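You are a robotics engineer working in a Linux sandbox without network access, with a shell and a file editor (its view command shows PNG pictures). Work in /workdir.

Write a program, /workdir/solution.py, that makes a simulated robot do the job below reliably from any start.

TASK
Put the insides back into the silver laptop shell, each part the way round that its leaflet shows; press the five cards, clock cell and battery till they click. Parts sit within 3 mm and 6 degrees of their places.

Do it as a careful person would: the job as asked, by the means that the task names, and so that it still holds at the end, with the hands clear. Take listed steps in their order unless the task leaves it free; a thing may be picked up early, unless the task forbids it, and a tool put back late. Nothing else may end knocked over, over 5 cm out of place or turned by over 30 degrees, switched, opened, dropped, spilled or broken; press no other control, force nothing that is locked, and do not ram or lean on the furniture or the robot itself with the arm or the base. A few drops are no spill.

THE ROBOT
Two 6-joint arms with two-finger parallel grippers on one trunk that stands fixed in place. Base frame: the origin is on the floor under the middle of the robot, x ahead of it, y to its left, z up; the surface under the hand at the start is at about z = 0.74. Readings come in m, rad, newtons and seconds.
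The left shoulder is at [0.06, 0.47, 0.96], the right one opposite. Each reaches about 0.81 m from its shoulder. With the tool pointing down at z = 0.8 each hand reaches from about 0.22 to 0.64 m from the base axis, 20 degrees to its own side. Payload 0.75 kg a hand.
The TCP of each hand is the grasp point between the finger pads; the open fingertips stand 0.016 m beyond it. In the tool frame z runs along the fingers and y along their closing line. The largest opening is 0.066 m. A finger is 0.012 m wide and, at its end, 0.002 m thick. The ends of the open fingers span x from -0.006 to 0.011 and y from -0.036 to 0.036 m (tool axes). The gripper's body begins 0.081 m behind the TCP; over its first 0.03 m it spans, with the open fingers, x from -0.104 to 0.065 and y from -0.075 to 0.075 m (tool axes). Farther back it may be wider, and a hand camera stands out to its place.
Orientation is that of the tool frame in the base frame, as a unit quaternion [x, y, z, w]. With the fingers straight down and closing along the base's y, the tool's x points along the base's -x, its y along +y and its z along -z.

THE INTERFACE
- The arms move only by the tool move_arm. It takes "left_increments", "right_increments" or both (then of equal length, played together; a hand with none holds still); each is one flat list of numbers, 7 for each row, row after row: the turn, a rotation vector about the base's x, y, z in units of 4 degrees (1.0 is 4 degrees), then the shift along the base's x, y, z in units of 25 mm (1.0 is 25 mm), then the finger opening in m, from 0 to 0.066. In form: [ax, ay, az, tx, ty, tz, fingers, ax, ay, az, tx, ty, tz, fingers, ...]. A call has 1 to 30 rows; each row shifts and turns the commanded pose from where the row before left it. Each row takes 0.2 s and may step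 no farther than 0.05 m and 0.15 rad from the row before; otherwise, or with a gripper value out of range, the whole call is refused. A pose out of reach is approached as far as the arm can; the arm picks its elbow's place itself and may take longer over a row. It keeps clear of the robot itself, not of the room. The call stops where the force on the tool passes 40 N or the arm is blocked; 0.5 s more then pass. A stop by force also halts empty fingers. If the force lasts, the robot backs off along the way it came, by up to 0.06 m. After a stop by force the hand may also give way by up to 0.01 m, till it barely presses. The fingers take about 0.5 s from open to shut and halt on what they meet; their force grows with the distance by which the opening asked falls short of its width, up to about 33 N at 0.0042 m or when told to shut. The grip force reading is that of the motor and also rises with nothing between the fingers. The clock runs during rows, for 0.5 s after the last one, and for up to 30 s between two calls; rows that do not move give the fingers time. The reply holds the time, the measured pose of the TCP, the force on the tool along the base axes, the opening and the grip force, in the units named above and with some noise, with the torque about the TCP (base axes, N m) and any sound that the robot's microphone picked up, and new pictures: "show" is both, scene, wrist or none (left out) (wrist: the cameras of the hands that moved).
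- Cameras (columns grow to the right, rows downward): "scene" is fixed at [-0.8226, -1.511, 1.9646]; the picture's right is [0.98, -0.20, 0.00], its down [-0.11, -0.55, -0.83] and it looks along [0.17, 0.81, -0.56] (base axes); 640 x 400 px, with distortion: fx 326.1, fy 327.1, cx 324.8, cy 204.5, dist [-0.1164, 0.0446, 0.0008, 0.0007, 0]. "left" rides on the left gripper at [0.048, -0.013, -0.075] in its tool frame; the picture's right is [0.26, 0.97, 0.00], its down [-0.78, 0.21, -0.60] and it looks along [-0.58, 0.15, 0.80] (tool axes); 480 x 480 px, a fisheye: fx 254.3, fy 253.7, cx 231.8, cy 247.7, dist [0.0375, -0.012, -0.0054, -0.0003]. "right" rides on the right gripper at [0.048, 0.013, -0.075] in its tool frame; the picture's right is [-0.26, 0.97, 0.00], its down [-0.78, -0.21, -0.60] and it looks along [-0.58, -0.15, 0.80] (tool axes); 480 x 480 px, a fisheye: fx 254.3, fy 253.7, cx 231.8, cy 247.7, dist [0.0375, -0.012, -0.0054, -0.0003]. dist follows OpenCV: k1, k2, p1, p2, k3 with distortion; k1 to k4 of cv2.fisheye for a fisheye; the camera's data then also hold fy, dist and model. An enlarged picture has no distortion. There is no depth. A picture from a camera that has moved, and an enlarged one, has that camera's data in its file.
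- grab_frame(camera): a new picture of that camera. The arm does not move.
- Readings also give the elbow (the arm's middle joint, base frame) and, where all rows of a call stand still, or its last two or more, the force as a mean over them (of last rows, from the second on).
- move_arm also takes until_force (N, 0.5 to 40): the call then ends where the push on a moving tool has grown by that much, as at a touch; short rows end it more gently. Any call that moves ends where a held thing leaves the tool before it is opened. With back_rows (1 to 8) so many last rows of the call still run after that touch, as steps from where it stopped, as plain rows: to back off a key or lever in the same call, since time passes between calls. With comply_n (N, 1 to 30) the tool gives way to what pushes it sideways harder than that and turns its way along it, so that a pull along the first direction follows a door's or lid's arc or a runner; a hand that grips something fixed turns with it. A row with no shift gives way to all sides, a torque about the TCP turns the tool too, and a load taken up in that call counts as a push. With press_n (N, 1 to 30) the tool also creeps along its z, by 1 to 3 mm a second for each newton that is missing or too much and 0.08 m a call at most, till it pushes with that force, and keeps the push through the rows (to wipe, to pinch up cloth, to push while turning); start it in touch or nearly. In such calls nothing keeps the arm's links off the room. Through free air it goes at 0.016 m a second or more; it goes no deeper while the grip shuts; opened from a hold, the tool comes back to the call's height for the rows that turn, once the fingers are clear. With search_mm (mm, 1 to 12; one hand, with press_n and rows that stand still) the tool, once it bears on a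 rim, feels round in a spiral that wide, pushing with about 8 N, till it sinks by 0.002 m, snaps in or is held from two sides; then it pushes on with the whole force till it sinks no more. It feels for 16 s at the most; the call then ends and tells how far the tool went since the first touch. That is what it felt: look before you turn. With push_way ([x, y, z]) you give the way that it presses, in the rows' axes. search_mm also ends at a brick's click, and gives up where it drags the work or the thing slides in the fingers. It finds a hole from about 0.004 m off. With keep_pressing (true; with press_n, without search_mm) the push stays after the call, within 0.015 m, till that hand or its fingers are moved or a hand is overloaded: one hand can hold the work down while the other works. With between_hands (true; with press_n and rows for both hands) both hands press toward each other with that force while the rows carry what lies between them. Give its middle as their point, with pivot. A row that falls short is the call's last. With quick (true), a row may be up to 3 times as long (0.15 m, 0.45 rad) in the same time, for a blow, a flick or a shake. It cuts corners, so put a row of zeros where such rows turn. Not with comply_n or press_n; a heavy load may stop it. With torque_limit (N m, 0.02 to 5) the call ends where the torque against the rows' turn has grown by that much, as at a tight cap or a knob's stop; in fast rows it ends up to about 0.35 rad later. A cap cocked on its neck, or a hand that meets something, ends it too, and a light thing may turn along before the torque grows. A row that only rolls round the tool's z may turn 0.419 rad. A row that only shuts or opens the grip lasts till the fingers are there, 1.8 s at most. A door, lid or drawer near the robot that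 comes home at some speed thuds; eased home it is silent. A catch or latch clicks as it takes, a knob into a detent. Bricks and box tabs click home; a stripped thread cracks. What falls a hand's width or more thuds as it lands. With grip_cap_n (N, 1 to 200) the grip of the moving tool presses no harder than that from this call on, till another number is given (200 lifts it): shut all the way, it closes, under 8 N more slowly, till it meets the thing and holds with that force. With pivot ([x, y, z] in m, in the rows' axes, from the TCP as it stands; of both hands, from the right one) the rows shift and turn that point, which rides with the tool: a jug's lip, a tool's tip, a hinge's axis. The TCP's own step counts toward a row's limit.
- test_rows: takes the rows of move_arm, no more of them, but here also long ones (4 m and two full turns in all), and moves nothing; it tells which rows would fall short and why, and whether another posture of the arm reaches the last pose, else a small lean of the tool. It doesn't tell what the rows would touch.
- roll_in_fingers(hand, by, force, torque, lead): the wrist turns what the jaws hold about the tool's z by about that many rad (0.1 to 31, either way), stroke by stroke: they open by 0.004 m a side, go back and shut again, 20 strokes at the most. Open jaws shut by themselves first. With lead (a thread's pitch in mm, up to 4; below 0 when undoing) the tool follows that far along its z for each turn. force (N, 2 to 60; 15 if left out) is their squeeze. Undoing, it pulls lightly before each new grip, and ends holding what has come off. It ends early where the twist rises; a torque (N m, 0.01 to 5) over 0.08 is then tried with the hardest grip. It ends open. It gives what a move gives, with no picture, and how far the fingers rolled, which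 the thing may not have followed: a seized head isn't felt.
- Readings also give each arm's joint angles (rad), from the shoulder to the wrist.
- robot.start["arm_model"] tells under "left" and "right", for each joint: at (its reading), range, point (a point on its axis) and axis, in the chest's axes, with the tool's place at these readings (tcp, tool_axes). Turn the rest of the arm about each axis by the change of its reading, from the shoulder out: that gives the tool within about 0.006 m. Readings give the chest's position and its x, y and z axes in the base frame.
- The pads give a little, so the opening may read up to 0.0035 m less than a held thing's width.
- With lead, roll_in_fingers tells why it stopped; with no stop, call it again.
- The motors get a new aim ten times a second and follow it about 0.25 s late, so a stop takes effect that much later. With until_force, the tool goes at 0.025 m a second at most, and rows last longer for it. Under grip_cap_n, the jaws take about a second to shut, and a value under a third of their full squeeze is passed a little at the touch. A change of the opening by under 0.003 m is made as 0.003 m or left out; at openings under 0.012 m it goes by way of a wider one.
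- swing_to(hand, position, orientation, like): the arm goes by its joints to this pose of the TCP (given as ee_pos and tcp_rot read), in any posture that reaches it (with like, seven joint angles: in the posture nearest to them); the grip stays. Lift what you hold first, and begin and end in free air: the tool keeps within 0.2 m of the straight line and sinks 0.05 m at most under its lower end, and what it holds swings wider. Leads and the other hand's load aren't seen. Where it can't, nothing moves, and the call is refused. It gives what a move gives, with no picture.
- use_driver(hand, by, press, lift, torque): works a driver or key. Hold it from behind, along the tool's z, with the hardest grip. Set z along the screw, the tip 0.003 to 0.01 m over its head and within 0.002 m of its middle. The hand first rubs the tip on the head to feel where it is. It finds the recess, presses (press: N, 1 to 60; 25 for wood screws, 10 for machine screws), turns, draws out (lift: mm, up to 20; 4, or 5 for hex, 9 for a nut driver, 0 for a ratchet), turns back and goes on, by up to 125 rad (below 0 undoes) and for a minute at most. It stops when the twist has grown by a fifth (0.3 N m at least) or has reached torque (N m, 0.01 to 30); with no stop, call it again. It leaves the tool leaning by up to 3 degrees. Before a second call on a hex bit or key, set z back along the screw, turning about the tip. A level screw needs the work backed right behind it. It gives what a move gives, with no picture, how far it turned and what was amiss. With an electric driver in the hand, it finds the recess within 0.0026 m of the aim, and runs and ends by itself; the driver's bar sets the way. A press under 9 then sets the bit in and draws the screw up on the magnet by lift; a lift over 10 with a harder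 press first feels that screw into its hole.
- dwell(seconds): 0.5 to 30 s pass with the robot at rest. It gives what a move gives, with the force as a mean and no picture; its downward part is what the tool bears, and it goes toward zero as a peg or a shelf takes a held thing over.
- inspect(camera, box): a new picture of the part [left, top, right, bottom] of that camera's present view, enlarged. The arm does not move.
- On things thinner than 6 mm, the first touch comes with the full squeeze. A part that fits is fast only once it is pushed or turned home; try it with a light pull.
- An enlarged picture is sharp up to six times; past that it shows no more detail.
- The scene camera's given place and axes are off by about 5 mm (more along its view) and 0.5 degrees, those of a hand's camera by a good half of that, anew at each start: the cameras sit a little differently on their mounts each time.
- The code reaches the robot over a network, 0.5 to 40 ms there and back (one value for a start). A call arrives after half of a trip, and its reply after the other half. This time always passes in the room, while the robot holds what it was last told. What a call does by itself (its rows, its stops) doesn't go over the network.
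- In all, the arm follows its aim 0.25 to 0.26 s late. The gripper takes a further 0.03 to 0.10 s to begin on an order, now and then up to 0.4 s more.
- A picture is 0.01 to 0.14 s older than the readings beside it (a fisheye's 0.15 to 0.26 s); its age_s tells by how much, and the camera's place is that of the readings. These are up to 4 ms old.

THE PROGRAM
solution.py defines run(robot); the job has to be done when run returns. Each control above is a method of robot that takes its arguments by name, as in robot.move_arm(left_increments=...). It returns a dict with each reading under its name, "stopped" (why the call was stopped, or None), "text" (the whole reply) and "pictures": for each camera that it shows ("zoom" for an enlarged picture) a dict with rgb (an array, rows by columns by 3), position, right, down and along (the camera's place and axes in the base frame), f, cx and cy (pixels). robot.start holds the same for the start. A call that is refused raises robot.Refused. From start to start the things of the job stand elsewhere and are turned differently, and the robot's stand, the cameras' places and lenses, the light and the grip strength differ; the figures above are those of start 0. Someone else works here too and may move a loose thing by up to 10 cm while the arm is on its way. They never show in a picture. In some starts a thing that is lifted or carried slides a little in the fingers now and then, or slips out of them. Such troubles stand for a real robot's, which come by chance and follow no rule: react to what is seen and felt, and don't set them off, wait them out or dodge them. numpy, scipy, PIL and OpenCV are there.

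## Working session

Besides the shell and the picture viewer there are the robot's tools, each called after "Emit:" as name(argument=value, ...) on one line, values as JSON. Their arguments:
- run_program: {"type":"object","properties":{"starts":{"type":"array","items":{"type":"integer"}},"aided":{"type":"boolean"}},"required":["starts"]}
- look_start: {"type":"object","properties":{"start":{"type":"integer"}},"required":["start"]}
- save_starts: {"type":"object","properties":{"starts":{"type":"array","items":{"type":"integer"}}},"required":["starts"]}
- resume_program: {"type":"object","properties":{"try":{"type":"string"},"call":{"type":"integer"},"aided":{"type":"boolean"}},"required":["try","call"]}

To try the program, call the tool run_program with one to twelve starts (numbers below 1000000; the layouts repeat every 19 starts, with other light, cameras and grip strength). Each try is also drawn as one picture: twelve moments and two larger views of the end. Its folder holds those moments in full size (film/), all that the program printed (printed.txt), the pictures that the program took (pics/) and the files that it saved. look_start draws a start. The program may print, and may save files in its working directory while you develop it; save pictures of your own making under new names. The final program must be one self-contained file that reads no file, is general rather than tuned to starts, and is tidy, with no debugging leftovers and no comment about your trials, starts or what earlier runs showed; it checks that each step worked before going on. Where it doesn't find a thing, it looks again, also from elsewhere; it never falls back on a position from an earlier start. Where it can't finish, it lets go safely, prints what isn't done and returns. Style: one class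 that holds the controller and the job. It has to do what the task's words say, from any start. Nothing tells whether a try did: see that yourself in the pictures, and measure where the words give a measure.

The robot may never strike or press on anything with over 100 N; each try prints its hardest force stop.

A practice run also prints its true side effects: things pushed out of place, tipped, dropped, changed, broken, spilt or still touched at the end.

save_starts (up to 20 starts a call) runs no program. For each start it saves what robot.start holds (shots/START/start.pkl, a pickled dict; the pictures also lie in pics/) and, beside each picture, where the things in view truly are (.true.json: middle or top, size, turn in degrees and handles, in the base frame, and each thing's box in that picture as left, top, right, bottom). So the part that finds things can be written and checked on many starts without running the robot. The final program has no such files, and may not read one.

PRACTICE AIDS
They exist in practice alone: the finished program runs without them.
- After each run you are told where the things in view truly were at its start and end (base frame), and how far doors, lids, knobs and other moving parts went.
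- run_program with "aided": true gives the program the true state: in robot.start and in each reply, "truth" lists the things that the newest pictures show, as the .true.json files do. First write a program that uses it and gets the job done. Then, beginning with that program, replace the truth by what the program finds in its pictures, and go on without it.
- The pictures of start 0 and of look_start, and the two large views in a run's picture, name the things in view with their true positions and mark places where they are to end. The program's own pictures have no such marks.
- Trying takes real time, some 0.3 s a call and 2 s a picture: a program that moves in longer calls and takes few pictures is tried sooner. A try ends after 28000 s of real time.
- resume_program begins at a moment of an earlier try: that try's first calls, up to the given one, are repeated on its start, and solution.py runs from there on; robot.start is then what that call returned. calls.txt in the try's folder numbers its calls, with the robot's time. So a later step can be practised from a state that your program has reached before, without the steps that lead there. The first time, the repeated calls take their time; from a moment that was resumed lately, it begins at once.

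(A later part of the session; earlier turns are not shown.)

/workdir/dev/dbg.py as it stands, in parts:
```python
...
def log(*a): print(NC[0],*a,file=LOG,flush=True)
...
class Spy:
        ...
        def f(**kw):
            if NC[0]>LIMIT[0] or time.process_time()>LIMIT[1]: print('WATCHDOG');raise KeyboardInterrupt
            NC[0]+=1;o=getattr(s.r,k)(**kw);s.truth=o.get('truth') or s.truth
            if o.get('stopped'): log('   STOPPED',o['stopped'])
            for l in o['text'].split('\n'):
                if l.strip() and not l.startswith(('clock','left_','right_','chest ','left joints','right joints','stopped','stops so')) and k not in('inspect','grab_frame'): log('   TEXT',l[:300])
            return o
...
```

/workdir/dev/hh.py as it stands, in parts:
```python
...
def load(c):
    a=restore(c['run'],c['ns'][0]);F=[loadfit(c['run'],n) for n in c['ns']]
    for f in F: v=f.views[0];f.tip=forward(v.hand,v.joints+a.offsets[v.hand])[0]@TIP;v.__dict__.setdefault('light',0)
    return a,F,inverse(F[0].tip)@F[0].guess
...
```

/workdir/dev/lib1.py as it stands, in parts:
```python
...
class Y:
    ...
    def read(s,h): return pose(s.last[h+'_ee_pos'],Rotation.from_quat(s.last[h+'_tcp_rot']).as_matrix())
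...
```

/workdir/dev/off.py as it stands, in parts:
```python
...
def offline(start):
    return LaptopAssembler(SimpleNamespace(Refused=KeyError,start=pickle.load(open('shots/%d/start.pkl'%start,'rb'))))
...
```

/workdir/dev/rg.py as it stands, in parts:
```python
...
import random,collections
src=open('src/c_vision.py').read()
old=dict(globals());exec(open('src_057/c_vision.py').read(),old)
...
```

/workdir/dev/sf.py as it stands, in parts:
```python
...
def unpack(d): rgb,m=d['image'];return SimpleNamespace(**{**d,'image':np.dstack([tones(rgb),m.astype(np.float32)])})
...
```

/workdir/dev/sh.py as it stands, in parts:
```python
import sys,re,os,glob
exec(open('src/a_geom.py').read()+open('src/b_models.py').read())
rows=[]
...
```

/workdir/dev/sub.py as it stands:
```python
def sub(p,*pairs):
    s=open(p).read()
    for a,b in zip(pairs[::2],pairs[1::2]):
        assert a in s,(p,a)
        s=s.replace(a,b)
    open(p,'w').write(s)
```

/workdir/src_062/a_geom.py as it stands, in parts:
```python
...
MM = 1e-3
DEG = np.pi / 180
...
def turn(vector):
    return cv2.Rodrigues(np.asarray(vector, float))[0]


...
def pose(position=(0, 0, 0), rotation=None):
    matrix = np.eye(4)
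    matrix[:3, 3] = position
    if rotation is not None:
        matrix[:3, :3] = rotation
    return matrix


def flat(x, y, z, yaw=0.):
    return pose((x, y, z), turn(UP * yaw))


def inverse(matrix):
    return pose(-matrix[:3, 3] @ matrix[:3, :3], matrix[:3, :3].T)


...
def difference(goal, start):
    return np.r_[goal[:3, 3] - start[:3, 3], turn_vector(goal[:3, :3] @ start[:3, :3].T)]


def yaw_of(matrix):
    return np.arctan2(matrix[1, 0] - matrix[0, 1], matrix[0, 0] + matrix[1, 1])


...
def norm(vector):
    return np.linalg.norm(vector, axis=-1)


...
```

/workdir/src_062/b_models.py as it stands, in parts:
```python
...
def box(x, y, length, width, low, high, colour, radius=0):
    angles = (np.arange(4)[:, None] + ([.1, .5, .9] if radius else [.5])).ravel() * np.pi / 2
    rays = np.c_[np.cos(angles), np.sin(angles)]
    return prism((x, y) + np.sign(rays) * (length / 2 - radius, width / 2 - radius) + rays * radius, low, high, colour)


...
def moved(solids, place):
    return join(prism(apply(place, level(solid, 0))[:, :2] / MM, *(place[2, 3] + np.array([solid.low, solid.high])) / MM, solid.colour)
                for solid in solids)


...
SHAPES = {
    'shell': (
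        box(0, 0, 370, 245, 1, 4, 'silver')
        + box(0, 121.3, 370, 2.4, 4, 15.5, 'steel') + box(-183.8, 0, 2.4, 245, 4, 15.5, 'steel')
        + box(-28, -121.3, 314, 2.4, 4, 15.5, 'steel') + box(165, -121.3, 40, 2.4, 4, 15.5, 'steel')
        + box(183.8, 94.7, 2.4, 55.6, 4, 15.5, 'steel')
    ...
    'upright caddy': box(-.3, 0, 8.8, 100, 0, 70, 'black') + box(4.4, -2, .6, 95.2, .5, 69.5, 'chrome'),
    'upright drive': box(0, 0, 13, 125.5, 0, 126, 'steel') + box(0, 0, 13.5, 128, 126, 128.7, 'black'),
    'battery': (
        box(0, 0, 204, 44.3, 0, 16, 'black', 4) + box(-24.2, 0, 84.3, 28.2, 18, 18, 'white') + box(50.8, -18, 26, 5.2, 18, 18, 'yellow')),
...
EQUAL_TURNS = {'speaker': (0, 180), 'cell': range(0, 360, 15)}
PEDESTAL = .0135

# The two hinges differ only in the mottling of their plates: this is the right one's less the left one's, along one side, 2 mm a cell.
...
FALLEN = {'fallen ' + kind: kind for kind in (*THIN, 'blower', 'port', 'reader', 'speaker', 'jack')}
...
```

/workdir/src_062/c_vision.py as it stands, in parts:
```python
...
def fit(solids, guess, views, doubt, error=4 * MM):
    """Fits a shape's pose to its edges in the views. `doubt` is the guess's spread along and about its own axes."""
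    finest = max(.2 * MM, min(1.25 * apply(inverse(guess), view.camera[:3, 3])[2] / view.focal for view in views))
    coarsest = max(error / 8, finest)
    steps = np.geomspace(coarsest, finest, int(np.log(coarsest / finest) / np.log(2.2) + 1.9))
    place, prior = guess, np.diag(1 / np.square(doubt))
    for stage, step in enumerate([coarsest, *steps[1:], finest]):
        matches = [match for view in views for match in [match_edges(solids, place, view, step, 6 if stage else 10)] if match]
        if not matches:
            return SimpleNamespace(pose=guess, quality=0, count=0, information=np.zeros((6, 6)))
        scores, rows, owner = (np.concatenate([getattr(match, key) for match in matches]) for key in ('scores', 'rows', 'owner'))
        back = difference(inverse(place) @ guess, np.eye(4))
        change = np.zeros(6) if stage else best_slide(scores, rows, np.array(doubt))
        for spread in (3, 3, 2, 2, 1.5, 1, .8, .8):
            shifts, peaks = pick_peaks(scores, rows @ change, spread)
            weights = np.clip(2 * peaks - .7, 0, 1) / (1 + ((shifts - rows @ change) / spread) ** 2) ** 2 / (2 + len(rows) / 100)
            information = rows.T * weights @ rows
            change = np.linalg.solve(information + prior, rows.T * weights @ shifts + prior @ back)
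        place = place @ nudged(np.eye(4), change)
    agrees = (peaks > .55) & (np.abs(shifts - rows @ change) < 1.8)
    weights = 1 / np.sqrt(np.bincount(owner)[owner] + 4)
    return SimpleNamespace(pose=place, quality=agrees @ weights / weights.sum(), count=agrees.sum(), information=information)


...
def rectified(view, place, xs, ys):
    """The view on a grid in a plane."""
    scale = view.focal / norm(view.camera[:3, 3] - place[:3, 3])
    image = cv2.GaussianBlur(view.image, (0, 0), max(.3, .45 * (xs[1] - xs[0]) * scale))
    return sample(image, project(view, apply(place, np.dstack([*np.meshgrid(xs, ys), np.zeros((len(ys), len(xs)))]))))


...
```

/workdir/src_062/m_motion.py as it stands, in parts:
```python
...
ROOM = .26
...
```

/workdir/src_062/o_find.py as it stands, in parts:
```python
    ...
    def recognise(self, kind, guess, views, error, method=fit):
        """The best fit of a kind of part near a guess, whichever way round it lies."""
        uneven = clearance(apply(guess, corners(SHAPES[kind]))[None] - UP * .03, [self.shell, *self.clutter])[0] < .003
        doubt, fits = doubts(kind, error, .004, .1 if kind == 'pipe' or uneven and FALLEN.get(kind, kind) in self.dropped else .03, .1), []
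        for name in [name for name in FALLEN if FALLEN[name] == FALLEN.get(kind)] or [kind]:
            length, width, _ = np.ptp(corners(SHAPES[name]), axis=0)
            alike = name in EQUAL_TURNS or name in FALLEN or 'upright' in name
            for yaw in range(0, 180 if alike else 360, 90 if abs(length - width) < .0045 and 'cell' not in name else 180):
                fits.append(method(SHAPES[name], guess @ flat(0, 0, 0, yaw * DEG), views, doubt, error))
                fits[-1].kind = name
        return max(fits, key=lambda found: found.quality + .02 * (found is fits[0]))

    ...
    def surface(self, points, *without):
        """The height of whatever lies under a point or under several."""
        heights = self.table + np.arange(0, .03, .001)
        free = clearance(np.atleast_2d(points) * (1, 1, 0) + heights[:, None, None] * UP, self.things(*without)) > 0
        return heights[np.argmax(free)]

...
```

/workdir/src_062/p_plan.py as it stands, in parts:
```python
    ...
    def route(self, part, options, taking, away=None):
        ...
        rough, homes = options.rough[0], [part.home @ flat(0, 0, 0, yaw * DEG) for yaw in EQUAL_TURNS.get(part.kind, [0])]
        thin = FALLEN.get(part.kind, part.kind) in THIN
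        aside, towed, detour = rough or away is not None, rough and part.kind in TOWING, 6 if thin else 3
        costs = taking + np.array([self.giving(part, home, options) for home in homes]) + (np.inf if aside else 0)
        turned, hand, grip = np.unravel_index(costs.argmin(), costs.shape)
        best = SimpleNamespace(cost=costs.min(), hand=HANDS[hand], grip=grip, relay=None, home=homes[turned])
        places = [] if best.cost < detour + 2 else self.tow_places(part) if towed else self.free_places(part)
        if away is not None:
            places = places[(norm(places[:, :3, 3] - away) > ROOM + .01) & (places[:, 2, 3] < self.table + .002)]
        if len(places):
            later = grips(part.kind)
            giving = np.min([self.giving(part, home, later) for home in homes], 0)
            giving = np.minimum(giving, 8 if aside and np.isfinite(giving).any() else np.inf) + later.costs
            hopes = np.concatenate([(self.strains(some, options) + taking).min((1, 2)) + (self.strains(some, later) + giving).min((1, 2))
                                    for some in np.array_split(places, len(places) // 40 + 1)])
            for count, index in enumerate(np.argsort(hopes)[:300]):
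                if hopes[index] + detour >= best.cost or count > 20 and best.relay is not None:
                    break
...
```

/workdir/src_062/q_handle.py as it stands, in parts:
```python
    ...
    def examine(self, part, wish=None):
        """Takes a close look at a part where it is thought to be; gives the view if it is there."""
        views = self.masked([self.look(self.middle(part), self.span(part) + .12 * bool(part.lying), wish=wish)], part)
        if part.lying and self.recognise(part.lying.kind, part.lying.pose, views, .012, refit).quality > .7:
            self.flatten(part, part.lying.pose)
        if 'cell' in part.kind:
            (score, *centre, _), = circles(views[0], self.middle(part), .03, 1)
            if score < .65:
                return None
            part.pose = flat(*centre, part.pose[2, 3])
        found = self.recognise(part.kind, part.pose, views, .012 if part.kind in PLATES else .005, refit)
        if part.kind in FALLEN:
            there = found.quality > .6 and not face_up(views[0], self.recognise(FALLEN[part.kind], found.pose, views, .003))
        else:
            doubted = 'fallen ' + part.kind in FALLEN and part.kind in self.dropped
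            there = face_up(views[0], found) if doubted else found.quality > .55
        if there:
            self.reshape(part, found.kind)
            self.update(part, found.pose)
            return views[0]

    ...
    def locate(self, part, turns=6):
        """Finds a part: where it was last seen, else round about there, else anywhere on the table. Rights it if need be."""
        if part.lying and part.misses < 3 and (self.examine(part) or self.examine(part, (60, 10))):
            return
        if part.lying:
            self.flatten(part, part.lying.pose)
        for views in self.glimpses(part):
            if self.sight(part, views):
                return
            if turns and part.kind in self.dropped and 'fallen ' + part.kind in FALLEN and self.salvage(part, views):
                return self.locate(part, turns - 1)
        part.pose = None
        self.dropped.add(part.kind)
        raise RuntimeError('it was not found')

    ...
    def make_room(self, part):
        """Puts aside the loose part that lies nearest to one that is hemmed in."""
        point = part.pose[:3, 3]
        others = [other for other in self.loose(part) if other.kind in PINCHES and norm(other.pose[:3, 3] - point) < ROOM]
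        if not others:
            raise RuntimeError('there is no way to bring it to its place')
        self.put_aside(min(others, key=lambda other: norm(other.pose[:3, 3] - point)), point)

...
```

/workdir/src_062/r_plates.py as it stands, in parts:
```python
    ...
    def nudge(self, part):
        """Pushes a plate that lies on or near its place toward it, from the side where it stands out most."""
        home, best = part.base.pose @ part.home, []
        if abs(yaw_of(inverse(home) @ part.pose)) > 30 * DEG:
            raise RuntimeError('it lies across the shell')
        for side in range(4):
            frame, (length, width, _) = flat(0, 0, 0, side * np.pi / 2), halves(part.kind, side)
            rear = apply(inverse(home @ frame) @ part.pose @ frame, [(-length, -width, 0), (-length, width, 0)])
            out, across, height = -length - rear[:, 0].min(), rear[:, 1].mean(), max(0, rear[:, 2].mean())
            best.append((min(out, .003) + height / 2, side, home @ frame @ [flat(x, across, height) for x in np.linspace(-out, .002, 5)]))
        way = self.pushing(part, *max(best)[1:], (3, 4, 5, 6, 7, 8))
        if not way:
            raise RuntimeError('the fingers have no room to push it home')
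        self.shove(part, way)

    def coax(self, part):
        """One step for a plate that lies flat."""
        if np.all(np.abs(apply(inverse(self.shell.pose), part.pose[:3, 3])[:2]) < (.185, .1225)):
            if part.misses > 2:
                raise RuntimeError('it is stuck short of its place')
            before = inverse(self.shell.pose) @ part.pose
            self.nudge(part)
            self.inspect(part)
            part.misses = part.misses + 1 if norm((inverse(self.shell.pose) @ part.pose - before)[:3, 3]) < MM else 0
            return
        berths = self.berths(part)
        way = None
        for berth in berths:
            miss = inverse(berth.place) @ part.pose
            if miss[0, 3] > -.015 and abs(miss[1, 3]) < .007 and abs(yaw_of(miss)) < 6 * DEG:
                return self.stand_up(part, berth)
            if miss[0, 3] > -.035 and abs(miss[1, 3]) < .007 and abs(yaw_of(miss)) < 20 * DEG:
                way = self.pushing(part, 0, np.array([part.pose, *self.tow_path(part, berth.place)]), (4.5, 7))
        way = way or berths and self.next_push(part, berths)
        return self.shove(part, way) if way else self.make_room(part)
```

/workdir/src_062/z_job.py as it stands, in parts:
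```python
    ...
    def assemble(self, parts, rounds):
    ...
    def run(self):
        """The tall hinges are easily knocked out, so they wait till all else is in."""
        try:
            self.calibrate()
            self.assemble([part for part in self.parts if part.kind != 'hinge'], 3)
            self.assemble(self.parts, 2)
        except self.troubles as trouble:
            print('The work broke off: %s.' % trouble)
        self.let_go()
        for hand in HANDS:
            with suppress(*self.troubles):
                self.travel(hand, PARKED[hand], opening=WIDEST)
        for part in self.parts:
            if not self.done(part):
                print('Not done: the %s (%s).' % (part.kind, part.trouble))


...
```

```bash
cd /workdir; cat > /tmp/e.py <<'EOF'
exec(open('dev/sub.py').read())
sub('src/b_models.py',
"""    'upright drive': box(0, 0, 13, 125.5, 0, 126, 'steel') + box(0, 0, 13.5, 128, 126, 128.7, 'black'),
""",
"""    'upright drive': (
        box(0, 0, 13, 125.5, 0, 126, 'steel') + box(0, 0, 13.2, 128, 126, 128.7, 'black') + box(-.1, 18.1, 4, 13.2, 128.7, 128.7, 'grey')),
""",
"""PEDESTAL = .0135
""",
"""# Shifts along y, in mm, at which a part looks much like itself, so that a fit has to be begun from each of them.
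SLIDES = {'memory': (0, -16, 16), 'upright caddy': (0, -8, 8, -16, 16), 'upright drive': (0, -8, 8, -16, 16, -24, 24)}
PEDESTAL = .0135
""")
sub('src/c_vision.py',
'''along and about its own axes."""
''',
'''along and about its own axes.
    Of a very tall shape only what lies on top is fitted."""
    if solids[0].high > .1:
        top = flat(0, 0, solids[0].high)
        found = fit(moved(solids[1:], inverse(top)), guess @ top, views, doubt, error)
        found.pose = found.pose @ inverse(top)
        return found
''')
sub('src/o_find.py',
"""            for yaw in range(0, 180 if alike else 360, 90 if abs(length - width) < .0045 and 'cell' not in name else 180):
                fits.append(method(SHAPES[name], guess @ flat(0, 0, 0, yaw * DEG), views, doubt, error))
                fits[-1].kind = name
""",
"""            yaws = range(0, 180 if alike else 360, 90 if abs(length - width) < .0045 and 'cell' not in name else 180)
            for slide, yaw in product(SLIDES.get(name, [0]), yaws):
                if not slide or max(found.quality for found in fits) < .88:
                    fits.append((fit if slide else method)(SHAPES[name], guess @ flat(0, slide * MM, 0, yaw * DEG), views, doubt, error))
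                    fits[-1].kind = name
""")
sub('src/q_handle.py',
"""        if part.kind in FALLEN:
            there =""",
"""        ground = self.surface(found.pose[:3, 3], part)
        if part.lying and abs(ground - found.pose[2, 3]) > 2 * MM:
            found = self.recognise(part.kind, flat(*found.pose[:2, 3], ground, yaw_of(found.pose)), views, .005, refit)
        if part.kind in FALLEN:
            there =""",
"""norm(other.pose[:3, 3] - point) < ROOM]""","""norm(other.pose[:3, 3] - point) < ROOM + .1]""")
sub('src/p_plan.py',
"""            places = places[(norm(places[:, :3, 3] - away) > ROOM + .01) & (places[:, 2, 3] < self.table + .002)]
""",
"""            far = norm(places[:, :3, 3] - away) > max(ROOM, norm(part.pose[:3, 3] - away) + .1)
            places = places[far & (places[:, 2, 3] < self.table + .002)]
""")
sub('src/r_plates.py',
"""from the side where it stands out most.""","""from the side where it stands out most.
        While it does not budge, the other sides are tried in turn.""",
"*max(best)[1:]","*sorted(best)[-1 - part.misses % 4][1:]",
"part.misses > 2:","part.misses > 5:")
sub('src/z_job.py',"self.assemble(self.parts, 2)","self.assemble(self.parts, 3)")
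EOF
python3 /tmp/e.py; bash dev/mk.sh dev/dbg.py dev/job.py dev/full1.py; cat dev/ce.py dev/sf.py | head -60; grep -n -A12 'STATE upright caddy' runs/062_start49/log.txt | cut -c1-200 | head -80
```

```text
2207 solution.py
exec(open('dev/off.py').read())
def loadS(r):
    f=sorted(glob.glob(r+'/V*.pkl'))[0]
    V,n,shell,truth=pickle.load(open(f,'rb'));out=[]
    for d in V:
        rgb,m=d['image'];out.append(SimpleNamespace(**{**d,'image':np.dstack([tones(rgb),m.astype(np.float32)])}))
    l=0
    for v in out: l=v.light=daylight(v.image,l)
    return out,n,shell,truth
SETS=sorted({f.rsplit('/',1)[0] for f in glob.glob('runs/*/V*.pkl')})
def setup(r):
    V,n,shell,truth=loadS(r);a=offline(int(r.split('start')[1])%19);a.shell.pose=shell;a.table=shell[2,3]
    for v in V: v.plan=survey(v,v.point,.19,.001)
    a.chart(V);return a,V
exec(open('dev/sw.py').read())
def unpack(d): rgb,m=d['image'];return SimpleNamespace(**{**d,'image':np.dstack([tones(rgb),m.astype(np.float32)])})
def loadfit(r,n):
    n,_,j=str(n).partition('.');fs=sorted(glob.glob('%s/fit%04d_*.pkl'%(r,int(n))),key=lambda f:int(f.split('_')[-1][:-4]))
    N,k,V,solids,guess,P,doubt,error=pickle.load(open(fs[int(j or 0)],'rb'));return SimpleNamespace(kind=k,views=[unpack(v) for v in V],solids=solids,guess=guess,pose=P,doubt=doubt,error=error)
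def lastrun(s=None): return sorted(glob.glob('runs/*_start%s'%(s or '*')))[-1]
if __name__=='__main__':
    r=sys.argv[1] if '/' in sys.argv[1] else lastrun(sys.argv[1].strip('-'));ims=[];lb=[]
    for n in sys.argv[2:]:
        f=loadfit(r,n.strip('cr'))
        for v in f.views: ims.append(overlay(v,[(f.solids,f.pose)],crop='c' in n,raw='r' in n));lb.append(n+f.kind)
    sheet(ims,cols=min(4,len(ims)),size=400 if len(ims)>3 else 480,labels=lb)
496:899 STATE upright caddy t=1632 cpu=97
497-901      fit caddy q0.09 n27 [-5.8 0.3 -0.0 | -0.0 -0.0 -1.6] z-0.3
498-901      fit caddy q0.08 n20 [-2.9 -7.9 0.2 | 0.0 -0.0 -3.5] z-0.2
499-901      fit caddy q0.09 n28 [2.5 -0.1 -0.0 | -0.0 0.0 -1.7] z-0.4
500-901      fit caddy q0.07 n20 [-1.6 0.8 0.0 | -0.0 -0.0 6.1] z-0.3
501-901      fit caddy q0.08 n22 [2.4 -2.0 0.0 | 0.0 0.0 1.2] z-0.3
502-901      fit caddy q0.09 n26 [5.4 1.0 0.0 | -0.0 0.0 -1.2] z-0.3
503-901      fit caddy q0.09 n26 [-3.0 0.2 -0.0 | 0.0 -0.0 -1.2] z-0.3
504-901      fit caddy q0.12 n27 [2.7 10.0 0.2 | -0.0 0.0 -3.5] z-0.2
505-901      fit caddy q0.14 n32 [-5.4 1.8 0.1 | -0.0 -0.0 -3.2] z-0.3
506-901      fit caddy q0.09 n28 [5.1 0.4 -0.0 | 0.0 0.0 -0.7] z-0.4
507-901      fit upright caddy q0.94 n99 [0.4 1.1 -0.1 | -0.0 0.0 -0.3] z-0.4
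508-901   at [373.2 327.4 -0.4 | -0.0 0.0 -86.7] ([0.373, 0.323, 0.775], 93.0, 90)
--
522:914 STATE upright caddy t=1650 cpu=98
523-916      fit caddy q0.08 n23 [-10.2 1.0 0.0 | -0.0 -0.0 -0.9] z-0.3
524-916      fit caddy q0.09 n19 [11.4 -10.3 0.2 | 0.0 0.0 -2.1] z-0.1
525-916      fit caddy q0.11 n32 [11.1 -11.1 0.2 | 0.0 0.0 0.9] z-0.1
526-916      fit caddy q0.14 n32 [4.9 4.7 0.1 | 0.0 0.0 -2.5] z-0.2
527-916      fit caddy q0.11 n31 [2.8 -2.7 0.0 | 0.0 0.0 0.8] z-0.3
528-916      fit caddy q0.08 n19 [-2.5 -6.1 0.2 | -0.0 0.0 1.2] z-0.2
529-916      fit caddy q0.10 n25 [-10.9 -5.6 0.1 | -0.0 -0.0 1.2] z-0.2
530-916      fit caddy q0.13 n30 [2.7 11.7 0.2 | -0.0 0.0 -3.5] z-0.2
531-916      fit caddy q0.17 n37 [-2.8 4.9 0.0 | -0.0 -0.0 1.0] z-0.3
532-916      fit caddy q0.08 n19 [-2.6 1.9 -0.0 | 0.0 -0.0 1.1] z-0.4
533-916      fit upright caddy q0.56 n72 [-5.8 3.6 -0.0 | -0.1 -0.6 1.1] z3.6
534-916      fit upright caddy q0.30 n30 [4.9 0.1 0.0 | -0.0 -0.4 -0.8] z3.7
```

```bash
cd /workdir; cat dev/off.py | head -20; cat > dev/up4.py <<'EOF'
__name__='x';exec(open('dev/sf.py').read())
import time,collections
cases=pickle.load(open('/tmp/upcases.pkl','rb'))
def button(v,P):
    xs=np.arange(-.012,.012,2e-4);ys=np.arange(-.06,.06,2e-4)
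    im=rectified(v,P@flat(0,0,.1287),xs,ys)[...,1]
    T=np.zeros((86,40),np.float32);T[10:76,10:30]=1
    m=cv2.matchTemplate(im,T,cv2.TM_CCOEFF_NORMED);r,c=np.unravel_index(m.argmax(),m.shape)
    return m.max(),(xs[c]+19.5*2e-4)*1e3,(ys[r]+42.5*2e-4)*1e3-18.1
a=offline(0);a.shell.pose=flat(5,5,.74);a.clutter=[]
for r,n,ctx,V,g,P,doubt,error in cases:
    if ctx!='examine': continue
    V=[unpack(v) for v in V];t=time.time()
    o=a.recognise('upright drive',g,V,.005,refit);s,x,y=button(V[0],o.pose)
    print(r,n,'q%.2f n%d button %.2f %.1f %.1f'%(o.quality,o.count,s,x,y),np.round(difference(inverse(g)@o.pose,np.eye(4))*[1e3,1e3,1e3,57,57,57],1),'%.1fs'%(time.time()-t))
EOF
python3 dev/up4.py
```

```text
exec(open('dev/sw.py').read())
exec(''.join(open(f).read() for f in sorted(glob.glob('src/[m-z]_*.py'))))
def offline(start):
    return LaptopAssembler(SimpleNamespace(Refused=KeyError,start=pickle.load(open('shots/%d/start.pkl'%start,'rb'))))
def draw(a,im,step=.001):
    px=lambda p:np.int32(np.c_[.8-p[:,1],.85-p[:,0]]/step)
    for t in a.things():
        for s in t.solids[:1] if t.kind in('leaflet','shell','board') else t.solids: cv2.polylines(im,[px(apply(t.pose,level(s,s.high)))],True,(255,0,255))
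    cv2.polylines(im,[px(a.mat[:,0])],True,(255,255,0));return imTraceback (most recent call last):
  File "/workdir/dev/up4.py", line 10, in <module>
    a=offline(0);a.shell.pose=flat(5,5,.74);a.clutter=[]
      ^^^^^^^
NameError: name 'offline' is not defined
```

```bash
cd /workdir; sed -i "1s#.*#__name__='x';exec(open('dev/sf.py').read());exec(open('dev/off.py').read())#" dev/up4.py; python3 dev/up4.py
```

```text
056_start10 1008 q0.53 n103 button 0.55 -4.5 -68.8 [10.4 -8.3  0.   0.  -0.  -0.1] 0.2s
056_start10 1014 q0.46 n49 button 0.56 -4.5 -53.6 [  5.3 -22.4   0.    0.    0.    0.1] 0.1s
056_start10 1016 q0.60 n137 button 0.53 -4.7 -60.4 [-10.8 -27.5   0.    0.   -0.   -1.2] 0.2s
056_start10 1032 q0.41 n77 button 0.48 7.9 -16.6 [ 9.  23.7 -0.   0.  -0.  -0.5] 0.2s
056_start10 1046 q0.49 n55 button 0.56 -2.9 -55.0 [  5.5 -22.4  -0.    0.    0.    0.4] 0.1s
056_start10 1048 q0.59 n130 button 0.54 -4.5 -60.2 [ -9.5 -29.3   0.   -0.   -0.    0.5] 0.2s
056_start11 1101 q0.96 n151 button 0.93 -0.9 -0.0 [ 1.  -0.8 -0.   0.  -0.  -0.3] 0.0s
056_start12 865 q1.00 n155 button 0.93 -0.7 -0.0 [-0.9 -0.7 -0.2  0.  -0.   0.5] 0.0s
056_start3 694 q0.84 n126 button 0.94 -0.7 -0.0 [ 0.4 -0.4 -0.1  0.   0.   0.3] 0.1s
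056_start6 690 q0.87 n131 button 0.96 -0.9 -0.0 [ 0.4 -1.9 -0.1  0.  -0.  -0.2] 0.1s
056_start8 751 q0.81 n121 button 0.95 -0.7 -0.2 [ 0.  -1.1 -0.   0.  -0.   0.2] 0.1s
056_start9 1052 q0.58 n86 button 0.63 0.9 4.0 [ -1.7 -25.2  -0.   -0.   -0.   -0.7] 0.1s
056_start9 1067 q0.54 n84 button 0.60 0.9 3.4 [ -3.  -24.6  -0.   -0.   -0.   -0.2] 0.1s
056_start9 1081 q0.49 n87 button 0.64 1.3 -2.6 [-3.9 -9.4 -0.  -0.  -0.   0.1] 0.1s
056_start9 1095 q0.51 n87 button 0.63 1.1 -31.2 [ -4.4 -10.4  -0.   -0.   -0.   -0. ] 0.2s
057_start13 1104 q1.00 n135 button 0.92 -0.5 -0.2 [-0.5 -4.8 -0.2  0.  -0.   0.5] 0.0s
057_start14 952 q0.98 n133 button 0.92 -0.7 -0.0 [-1.1 -2.8 -0.1  0.  -0.   0.3] 0.0s
057_start15 783 q0.99 n133 button 0.93 -0.7 -0.0 [-0.6 -3.4 -0.1  0.  -0.   0.6] 0.0s
057_start16 909 q0.96 n130 button 0.89 -0.9 -0.0 [-0.5 -2.6 -0.2  0.   0.   0.6] 0.0s
057_start17 884 q0.99 n129 button 0.94 -0.7 -0.0 [-1.  -1.4 -0.  -0.  -0.  -0.6] 0.0s
058_start23 793 q0.85 n110 button 0.92 -0.7 0.2 [-0.9 -3.3 -0.1  0.  -0.   0.4] 0.1s
058_start28 857 q1.00 n135 button 0.93 -0.9 -0.0 [-1.2 -3.9 -0.1  0.  -0.   0.3] 0.0s
058_start29 870 q0.92 n121 button 0.95 -0.9 -0.2 [-3.2 -3.   0.  -0.   0.   0.3] 0.0s
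058_start31 960 q0.89 n118 button 0.94 -0.9 -0.0 [-5.  -2.4 -0.1  0.  -0.  -2.6] 0.0s
058_start33 747 q0.99 n131 button 0.95 -0.7 -0.2 [-0.2 -5.1 -0.1  0.  -0.  -0.3] 0.0s
058_start37 723 q0.84 n107 button 0.95 -0.9 -0.0 [-0.1 -4.7 -0.1  0.  -0.  -0.2] 0.1s
058_start40 874 q0.98 n79 button 0.95 -0.7 -0.0 [ 0.1 -1.1 -0.   0.  -0.   0.1] 0.0s
058_start40 891 q0.45 n49 button 0.46 2.1 -19.2 [ 4.7  7.1 -0.   0.   0.   0.6] 0.1s
058_start40 907 q0.64 n124 button 0.60 7.9 11.2 [10.4 30.7 -0.  -0.   0.   0.5] 0.1s
058_start40 913 q0.57 n77 button 0.59 5.9 20.6 [ 3.8 21.7  0.   0.   0.  -0.5] 0.1s
059_start27 848 q0.92 n124 button 0.94 -0.7 -0.2 [-1.4 -2.5 -0.   0.  -0.   0.9] 0.0s
059_start30 921 q0.97 n125 button 0.93 -0.9 -0.4 [ 2.  -4.4 -0.   0.   0.  -0. ] 0.1s
059_start31 829 q1.00 n134 button 0.93 -0.5 -0.0 [-0.  -1.3 -0.2  0.  -0.   0.2] 0.0s
059_start32 800 q0.95 n127 button 0.93 -0.9 -0.0 [ 0.4 -4.8 -0.1 -0.  -0.   0.9] 0.0s
059_start40 964 q0.98 n78 button 0.95 -0.7 -0.0 [ 0.1 -2.3  0.   0.   0.  -0. ] 0.0s
059_start40 993 q0.72 n82 button 0.66 -2.3 -17.2 [11.2  1.2  0.   0.  -0.   0. ] 0.1s
059_start40 1008 q0.59 n46 button 0.67 6.7 2.0 [ 2.5 -8.1  0.  -0.   0.  -0.9] 0.1s
061_start0 103 q0.81 n61 button 0.95 -0.7 -0.0 [ 0.2 -2.1 -0.  -0.  -0.  -0. ] 0.1s
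061_start0 105 q0.83 n63 button 0.95 -0.7 -0.0 [ 0.  0. -0.  0. -0.  0.] 0.1s
061_start0 148 q0.87 n116 button 0.93 -0.5 -0.2 [ 0.4  0.3 -0.1  0.  -0.  -0.1] 0.1s
061_start2 124 q0.83 n62 button 0.96 -0.7 0.2 [ 0.5 -2.1 -0.1  0.  -0.   0. ] 0.1s
061_start2 126 q0.83 n63 button 0.96 -0.7 -0.0 [-0.4  0.2 -0.  -0.  -0.   0. ] 0.1s
061_start2 166 q0.85 n111 button 0.94 -0.7 -0.0 [-0.2  0.1 -0.   0.  -0.  -0.1] 0.1s
062_start45 794 q0.92 n123 button 0.92 -0.7 -0.0 [ 0.1 -3.2 -0.1  0.  -0.   0.5] 0.0s
062_start46 692 q0.80 n103 button 0.93 -0.7 -0.2 [-0.2 -1.1 -0.   0.  -0.   0.6] 0.1s
062_start49 1090 q0.91 n119 button 0.93 -0.9 -0.2 [ 0.8 -3.1 -0.   0.  -0.  -0. ] 0.0s
062_start50 1072 q0.99 n131 button 0.95 -0.5 -0.0 [-0.3 -2.4 -0.1  0.  -0.   0.5] 0.0s
062_start56 821 q0.86 n103 button 0.95 -0.9 -0.6 [ 0.3 -4.1  0.   0.  -0.  -0.1] 0.1s
062_start57 1053 q1.00 n78 button 0.95 -0.7 -0.0 [ 0.  -1.1 -0.   0.  -0.   0.1] 0.0s
062_start57 1083 q0.96 n127 button 0.95 -0.9 -0.0 [ 0.8  0.7 -0.1  0.  -0.   0. ] 0.0s
062_start59 935 q0.81 n61 button 0.94 -0.7 -0.2 [ 1.2 -1.8 -0.   0.  -0.   0.1] 0.1s
062_start59 958 q0.89 n113 button 0.93 -0.5 -0.0 [ 1.2 -0.6 -0.2 -0.   0.   0.7] 0.0s
```

```bash
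cd /workdir; cat > dev/up5.py <<'EOF'
__name__='x';exec(open('dev/sf.py').read());exec(open('dev/off.py').read())
a=offline(0);a.shell.pose=flat(5,5,.74);a.clutter=[]
for r in sorted(glob.glob('runs/062_*')+glob.glob('runs/05[6-9]_*')):
    L=open(r+'/log.txt').read().split('\n');ctx=0
    for i,l in enumerate(L):
        if 'STATE upright caddy' in l: ctx=1
        if ctx and 'fit upright caddy' in l:
            ctx=0;n=int(l.split()[0]);at=next((x for x in L[i:] if '  at [' in x or 'SETBACK' in x),'')
            for fn in sorted(glob.glob('%s/fit%04d_*.pkl'%(r,n)),key=lambda f:int(f.split('_')[-1][:-4])):
                N,k,V,solids,g,P,doubt,error=pickle.load(open(fn,'rb'))
                if k=='upright caddy': break
            V=[unpack(v) for v in V];o=a.recognise('upright caddy',g,V,.005,refit)
            print(r[5:],n,'q%.2f n%d'%(o.quality,o.count),np.round(difference(inverse(g)@o.pose,np.eye(4))*[1e3,1e3,1e3,57,57,57],1),'old',l.split('caddy')[1][:45],at[-36:])
EOF
python3 dev/up5.py
```

```text
056_start10 865 q0.91 n110 [ 0.   1.1 -0.1 -0.  -0.  -0.6] old  q0.91 n110 [0.0 1.1 -0.1 | -0.0 -0.0 -0.6] z 4] ([0.317, 0.232, 0.775], 85.0, 90)
056_start11 1048 q0.94 n112 [-0.5 -0.5 -0.1 -0.  -0.  -0.4] old  q0.94 n112 [-0.5 -0.5 -0.1 | -0.0 -0.0 -0.4] .6] ([0.37, 0.322, 0.775], 93.0, 90)
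056_start12 809 q0.97 n115 [-0.6  0.4 -0.1  0.  -0.  -0.4] old  q0.97 n115 [-0.6 0.4 -0.1 | 0.0 -0.0 -0.4] z 2] ([0.378, 0.319, 0.775], 88.0, 90)
056_start3 635 q0.93 n149 [ 0.6  0.1 -0.   0.  -0.1 -0.5] old  q0.93 n149 [0.6 0.1 -0.0 | 0.0 -0.1 -0.5] z0 0] ([0.355, 0.186, 0.775], 87.0, 90)
056_start6 639 q1.00 n108 [ 0.8  1.6 -0.2 -0.   0.   0.1] old  q1.00 n108 [0.8 1.6 -0.2 | -0.0 0.0 0.1] z0. .6] ([0.37, 0.128, 0.775], 92.0, 90)
056_start8 695 q0.99 n109 [-0.4 -0.3 -0.2  0.  -0.  -0. ] old  q0.99 n109 [-0.4 -0.3 -0.2 | 0.0 -0.0 -0.0]  1] ([0.278, 0.166, 0.775], 92.0, 90)
056_start9 903 q0.87 n93 [ 0.5  1.  -0.1 -0.   0.  -0.4] old  q0.87 n93 [0.5 1.0 -0.1 | -0.0 0.0 -0.4] z0. 3] ([0.362, 0.223, 0.775], 91.0, 90)
057_start13 1052 q1.00 n72 [ 0.5  0.  -0.1  0.   0.  -0.2] old  q1.00 n72 [0.5 0.0 -0.1 | 0.0 0.0 -0.2] z1.5 9] ([0.367, 0.116, 0.775], 91.0, 90)
057_start14 630 q0.98 n94 [ 0.8  2.4 -0.1 -0.   0.  -0.2] old  q0.98 n94 [0.8 2.4 -0.1 | -0.0 0.0 -0.2] z0. 8] ([0.385, 0.151, 0.775], 90.0, 90)
057_start15 719 q0.87 n65 [-0.6  0.4 -0.1 -0.  -0.  -0.9] old  q0.87 n65 [-0.6 0.4 -0.1 | -0.0 -0.0 -0.9] z 7] ([0.351, 0.274, 0.775], 88.0, 90)
057_start16 831 q0.93 n98 [-0.7 -1.2 -0.1  0.  -0.  -0.5] old  q0.93 n98 [-0.7 -1.2 -0.1 | 0.0 -0.0 -0.5] z .8] ([0.381, 0.29, 0.775], 86.0, 90)
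057_start17 675 q0.92 n137 [-0.2 -0.3 -0.1  0.   0.2 -0.9] old  q0.92 n137 [-0.2 -0.3 -0.1 | 0.0 0.2 -0.9] z 3] ([0.342, 0.232, 0.775], 86.0, 90)
058_start23 702 q0.95 n128 [-0.6  0.7 -0.1 -0.  -0.  -0.2] old  q0.95 n128 [-0.6 0.7 -0.1 | -0.0 -0.0 -0.2]  8] ([0.346, 0.238, 0.775], 94.0, 90)
058_start28 730 q0.92 n93 [ 0.1  1.5 -0.1 -0.   0.  -0.7] old  q0.92 n93 [0.1 1.5 -0.1 | -0.0 0.0 -0.7] z0. 0] ([0.398, 0.224, 0.775], 91.0, 90)
058_start29 764 q0.82 n61 [ 0.5  0.4 -0.1 -0.   0.  -1.3] old  q0.82 n61 [0.5 0.4 -0.1 | -0.0 0.0 -1.3] z-0 6.0] ([0.3, 0.232, 0.775], 83.0, 90)
058_start31 901 q0.92 n97 [ 0.5 -1.3 -0.1  0.   0.  -0.1] old  q0.92 n97 [0.5 -1.3 -0.1 | 0.0 0.0 -0.1] z-0 .1] ([0.322, 0.33, 0.775], 90.0, 90)
058_start33 631 q1.00 n94 [ 0.4  1.5 -0.1 -0.   0.  -0.3] old  q1.00 n94 [0.4 1.5 -0.1 | -0.0 0.0 -0.3] z1. 6] ([0.375, 0.151, 0.775], 90.0, 90)
058_start37 666 q0.99 n102 [ 0.3 -0.2 -0.1  0.   0.  -0.3] old  q0.99 n102 [0.3 -0.2 -0.1 | 0.0 0.0 -0.3] z0 .4] ([0.43, 0.175, 0.775], 91.0, 90)
058_start40 722 q1.00 n95 [-0.8  0.9 -0.1 -0.  -0.   0.4] old  q1.00 n95 [-0.8 0.9 -0.1 | -0.0 -0.0 0.4] z0 7] ([0.348, 0.175, 0.775], 87.0, 90)
058_start40 746 q0.92 n141 [ 0.4 -0.  -0.1 -0.  -0.1 -0.2] old  q0.92 n141 [0.4 -0.0 -0.1 | -0.0 -0.1 -0.2]  ] ([0.283, -0.014, 0.779], -1.0, 90)
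059_start26 662 q0.91 n94 [ 0.   0.6 -0.1 -0.   0.  -0.3] old  q0.91 n94 [0.0 0.6 -0.1 | -0.0 0.0 -0.3] z-0 5] ([0.364, 0.224, 0.775], 90.0, 90)
059_start27 798 q0.86 n79 [-0.2  0.2 -0.  -0.  -0.  -0.8] old  q0.86 n79 [-0.2 0.2 -0.0 | -0.0 -0.0 -0.8] z 4] ([0.272, 0.166, 0.775], 93.0, 90)
059_start30 866 q0.91 n88 [-0.2  2.  -0.1 -0.  -0.  -0.4] old  q0.91 n88 [-0.2 2.0 -0.1 | -0.0 -0.0 -0.4] z 2] ([0.311, 0.318, 0.775], 93.0, 90)
059_start31 774 q0.93 n96 [-0.2  0.6 -0.1 -0.  -0.  -0.2] old  q0.93 n96 [-0.2 0.6 -0.1 | -0.0 -0.0 -0.2] z 8] ([0.354, 0.321, 0.775], 88.0, 90)
059_start32 732 q0.91 n84 [ 0.1  1.3 -0.1 -0.  -0.   0. ] old  q0.91 n84 [0.1 1.3 -0.1 | -0.0 -0.0 0.0] z0. 2] ([0.314, 0.282, 0.775], 87.0, 90)
059_start38 846 q0.93 n96 [ 0.2 -1.5 -0.1  0.   0.  -0.6] old  q0.93 n96 [0.2 -1.5 -0.1 | 0.0 0.0 -0.6] z0. 8] ([0.429, 0.214, 0.775], 95.0, 90)
059_start38 874 q0.98 n113 [-4.7  0.2 -0.  -0.  -0.  -0.2] old  q0.98 n113 [-4.7 0.2 -0.0 | -0.0 -0.0 -0.2]   ([0.316, 0.013, 0.779], -176.0, 90)
059_start40 821 q0.99 n85 [-0.   0.9 -0.1 -0.   0.   0.5] old  q0.99 n85 [-0.0 0.9 -0.1 | -0.0 0.0 0.5] z0. 4] ([0.307, 0.173, 0.775], 88.0, 90)
059_start40 846 q0.89 n110 [ 0.1  0.1 -0.1 -0.  -0.1 -0.8] old  q0.89 n110 [0.1 0.1 -0.1 | -0.0 -0.1 -0.8] z ] ([0.282, -0.015, 0.779], -1.0, 90)
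062_start45 698 q0.91 n95 [ 0.1  0.6 -0.1 -0.  -0.  -0.8] old  q0.91 n95 [0.1 0.6 -0.1 | -0.0 -0.0 -0.8] z- 4] ([0.358, 0.223, 0.775], 90.0, 90)
062_start46 641 q0.99 n165 [-1.1 -1.5 -0.1  0.   0.1 -0.3] old  q0.99 n165 [-1.1 -1.5 -0.1 | 0.0 0.1 -0.3] z .7] ([0.335, 0.17, 0.775], 92.0, 90)
062_start49 901 q0.94 n99 [ 0.4  1.1 -0.1 -0.   0.  -0.3] old  q0.94 n99 [0.4 1.1 -0.1 | -0.0 0.0 -0.3] z-0 7] ([0.373, 0.323, 0.775], 93.0, 90)
062_start49 916 q0.74 n140 [-11.5   1.   -0.   -0.    0.1  -0. ] old  q0.56 n72 [-5.8 3.6 -0.0 | -0.1 -0.6 1.1] z3 0] ([0.371, 0.326, 0.775], 92.0, 90)
062_start50 999 q0.89 n66 [ 0.   1.2 -0.1 -0.  -0.  -0.9] old  q0.89 n66 [0.0 1.2 -0.1 | -0.0 -0.0 -0.9] z0 .3] ([0.345, 0.32, 0.775], 89.0, 90)
062_start56 765 q0.83 n63 [ 0.  -0.1 -0.1 -0.   0.  -0.8] old  q0.83 n63 [0.0 -0.1 -0.1 | -0.0 0.0 -0.8] z0 9] ([0.431, 0.176, 0.775], 91.0, 90)
062_start57 980 q0.92 n69 [ 0.1  0.4 -0.1 -0.  -0.  -0.7] old  q0.92 n69 [0.1 0.4 -0.1 | -0.0 -0.0 -0.7] z0 8] ([0.433, 0.217, 0.775], 96.0, 90)
062_start57 999 q0.95 n81 [-4.1 -1.  -0.1  0.  -0.   1.6] old  q0.95 n81 [-4.1 -1.0 -0.1 | 0.0 -0.0 1.6] z4 ([0.322, -0.007, 0.779], -173.0, 90)
062_start59 839 q1.00 n85 [-0.1  1.3 -0.1 -0.  -0.  -0.1] old  q1.00 n85 [-0.1 1.3 -0.1 | -0.0 -0.0 -0.1] z 5] ([0.311, 0.173, 0.775], 88.0, 90)
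062_start59 865 q1.00 n115 [-2.8  0.4 -0.1 -0.  -0.1 -0.4] old  q1.00 n115 [-2.8 0.4 -0.1 | -0.0 -0.1 -0.4]  ] ([0.285, -0.016, 0.779], -1.0, 90)
```

```bash
cd /workdir; cat > /tmp/e.py <<'EOF'
exec(open('dev/sub.py').read())
sub('src/q_handle.py',
"""        ground = self.surface(found.pose[:3, 3], part)
        if part.lying and abs(ground - found.pose[2, 3]) > 2 * MM:
            found = self.recognise(part.kind, flat(*found.pose[:2, 3], ground, yaw_of(found.pose)), views, .005, refit)
        if part.kind in FALLEN:
            there =""",
"""        if part.lying:
            ground = self.surface(found.pose[:3, 3], part)
            if abs(ground - found.pose[2, 3]) > 2 * MM:
                found = self.recognise(part.kind, flat(*found.pose[:2, 3], ground, yaw_of(found.pose)), views, .005, refit)
            there = found.quality > .65
        elif part.kind in FALLEN:
            there =""")
EOF
python3 /tmp/e.py; bash dev/mk.sh dev/dbg.py dev/job.py dev/full1.py; du -sh runs; for d in runs/0[0-4]*; do rm -rf $d/pics $d/*.pkl; done; du -sh runs
```

```text
2209 solution.py
39G	runs
34G	runs
```

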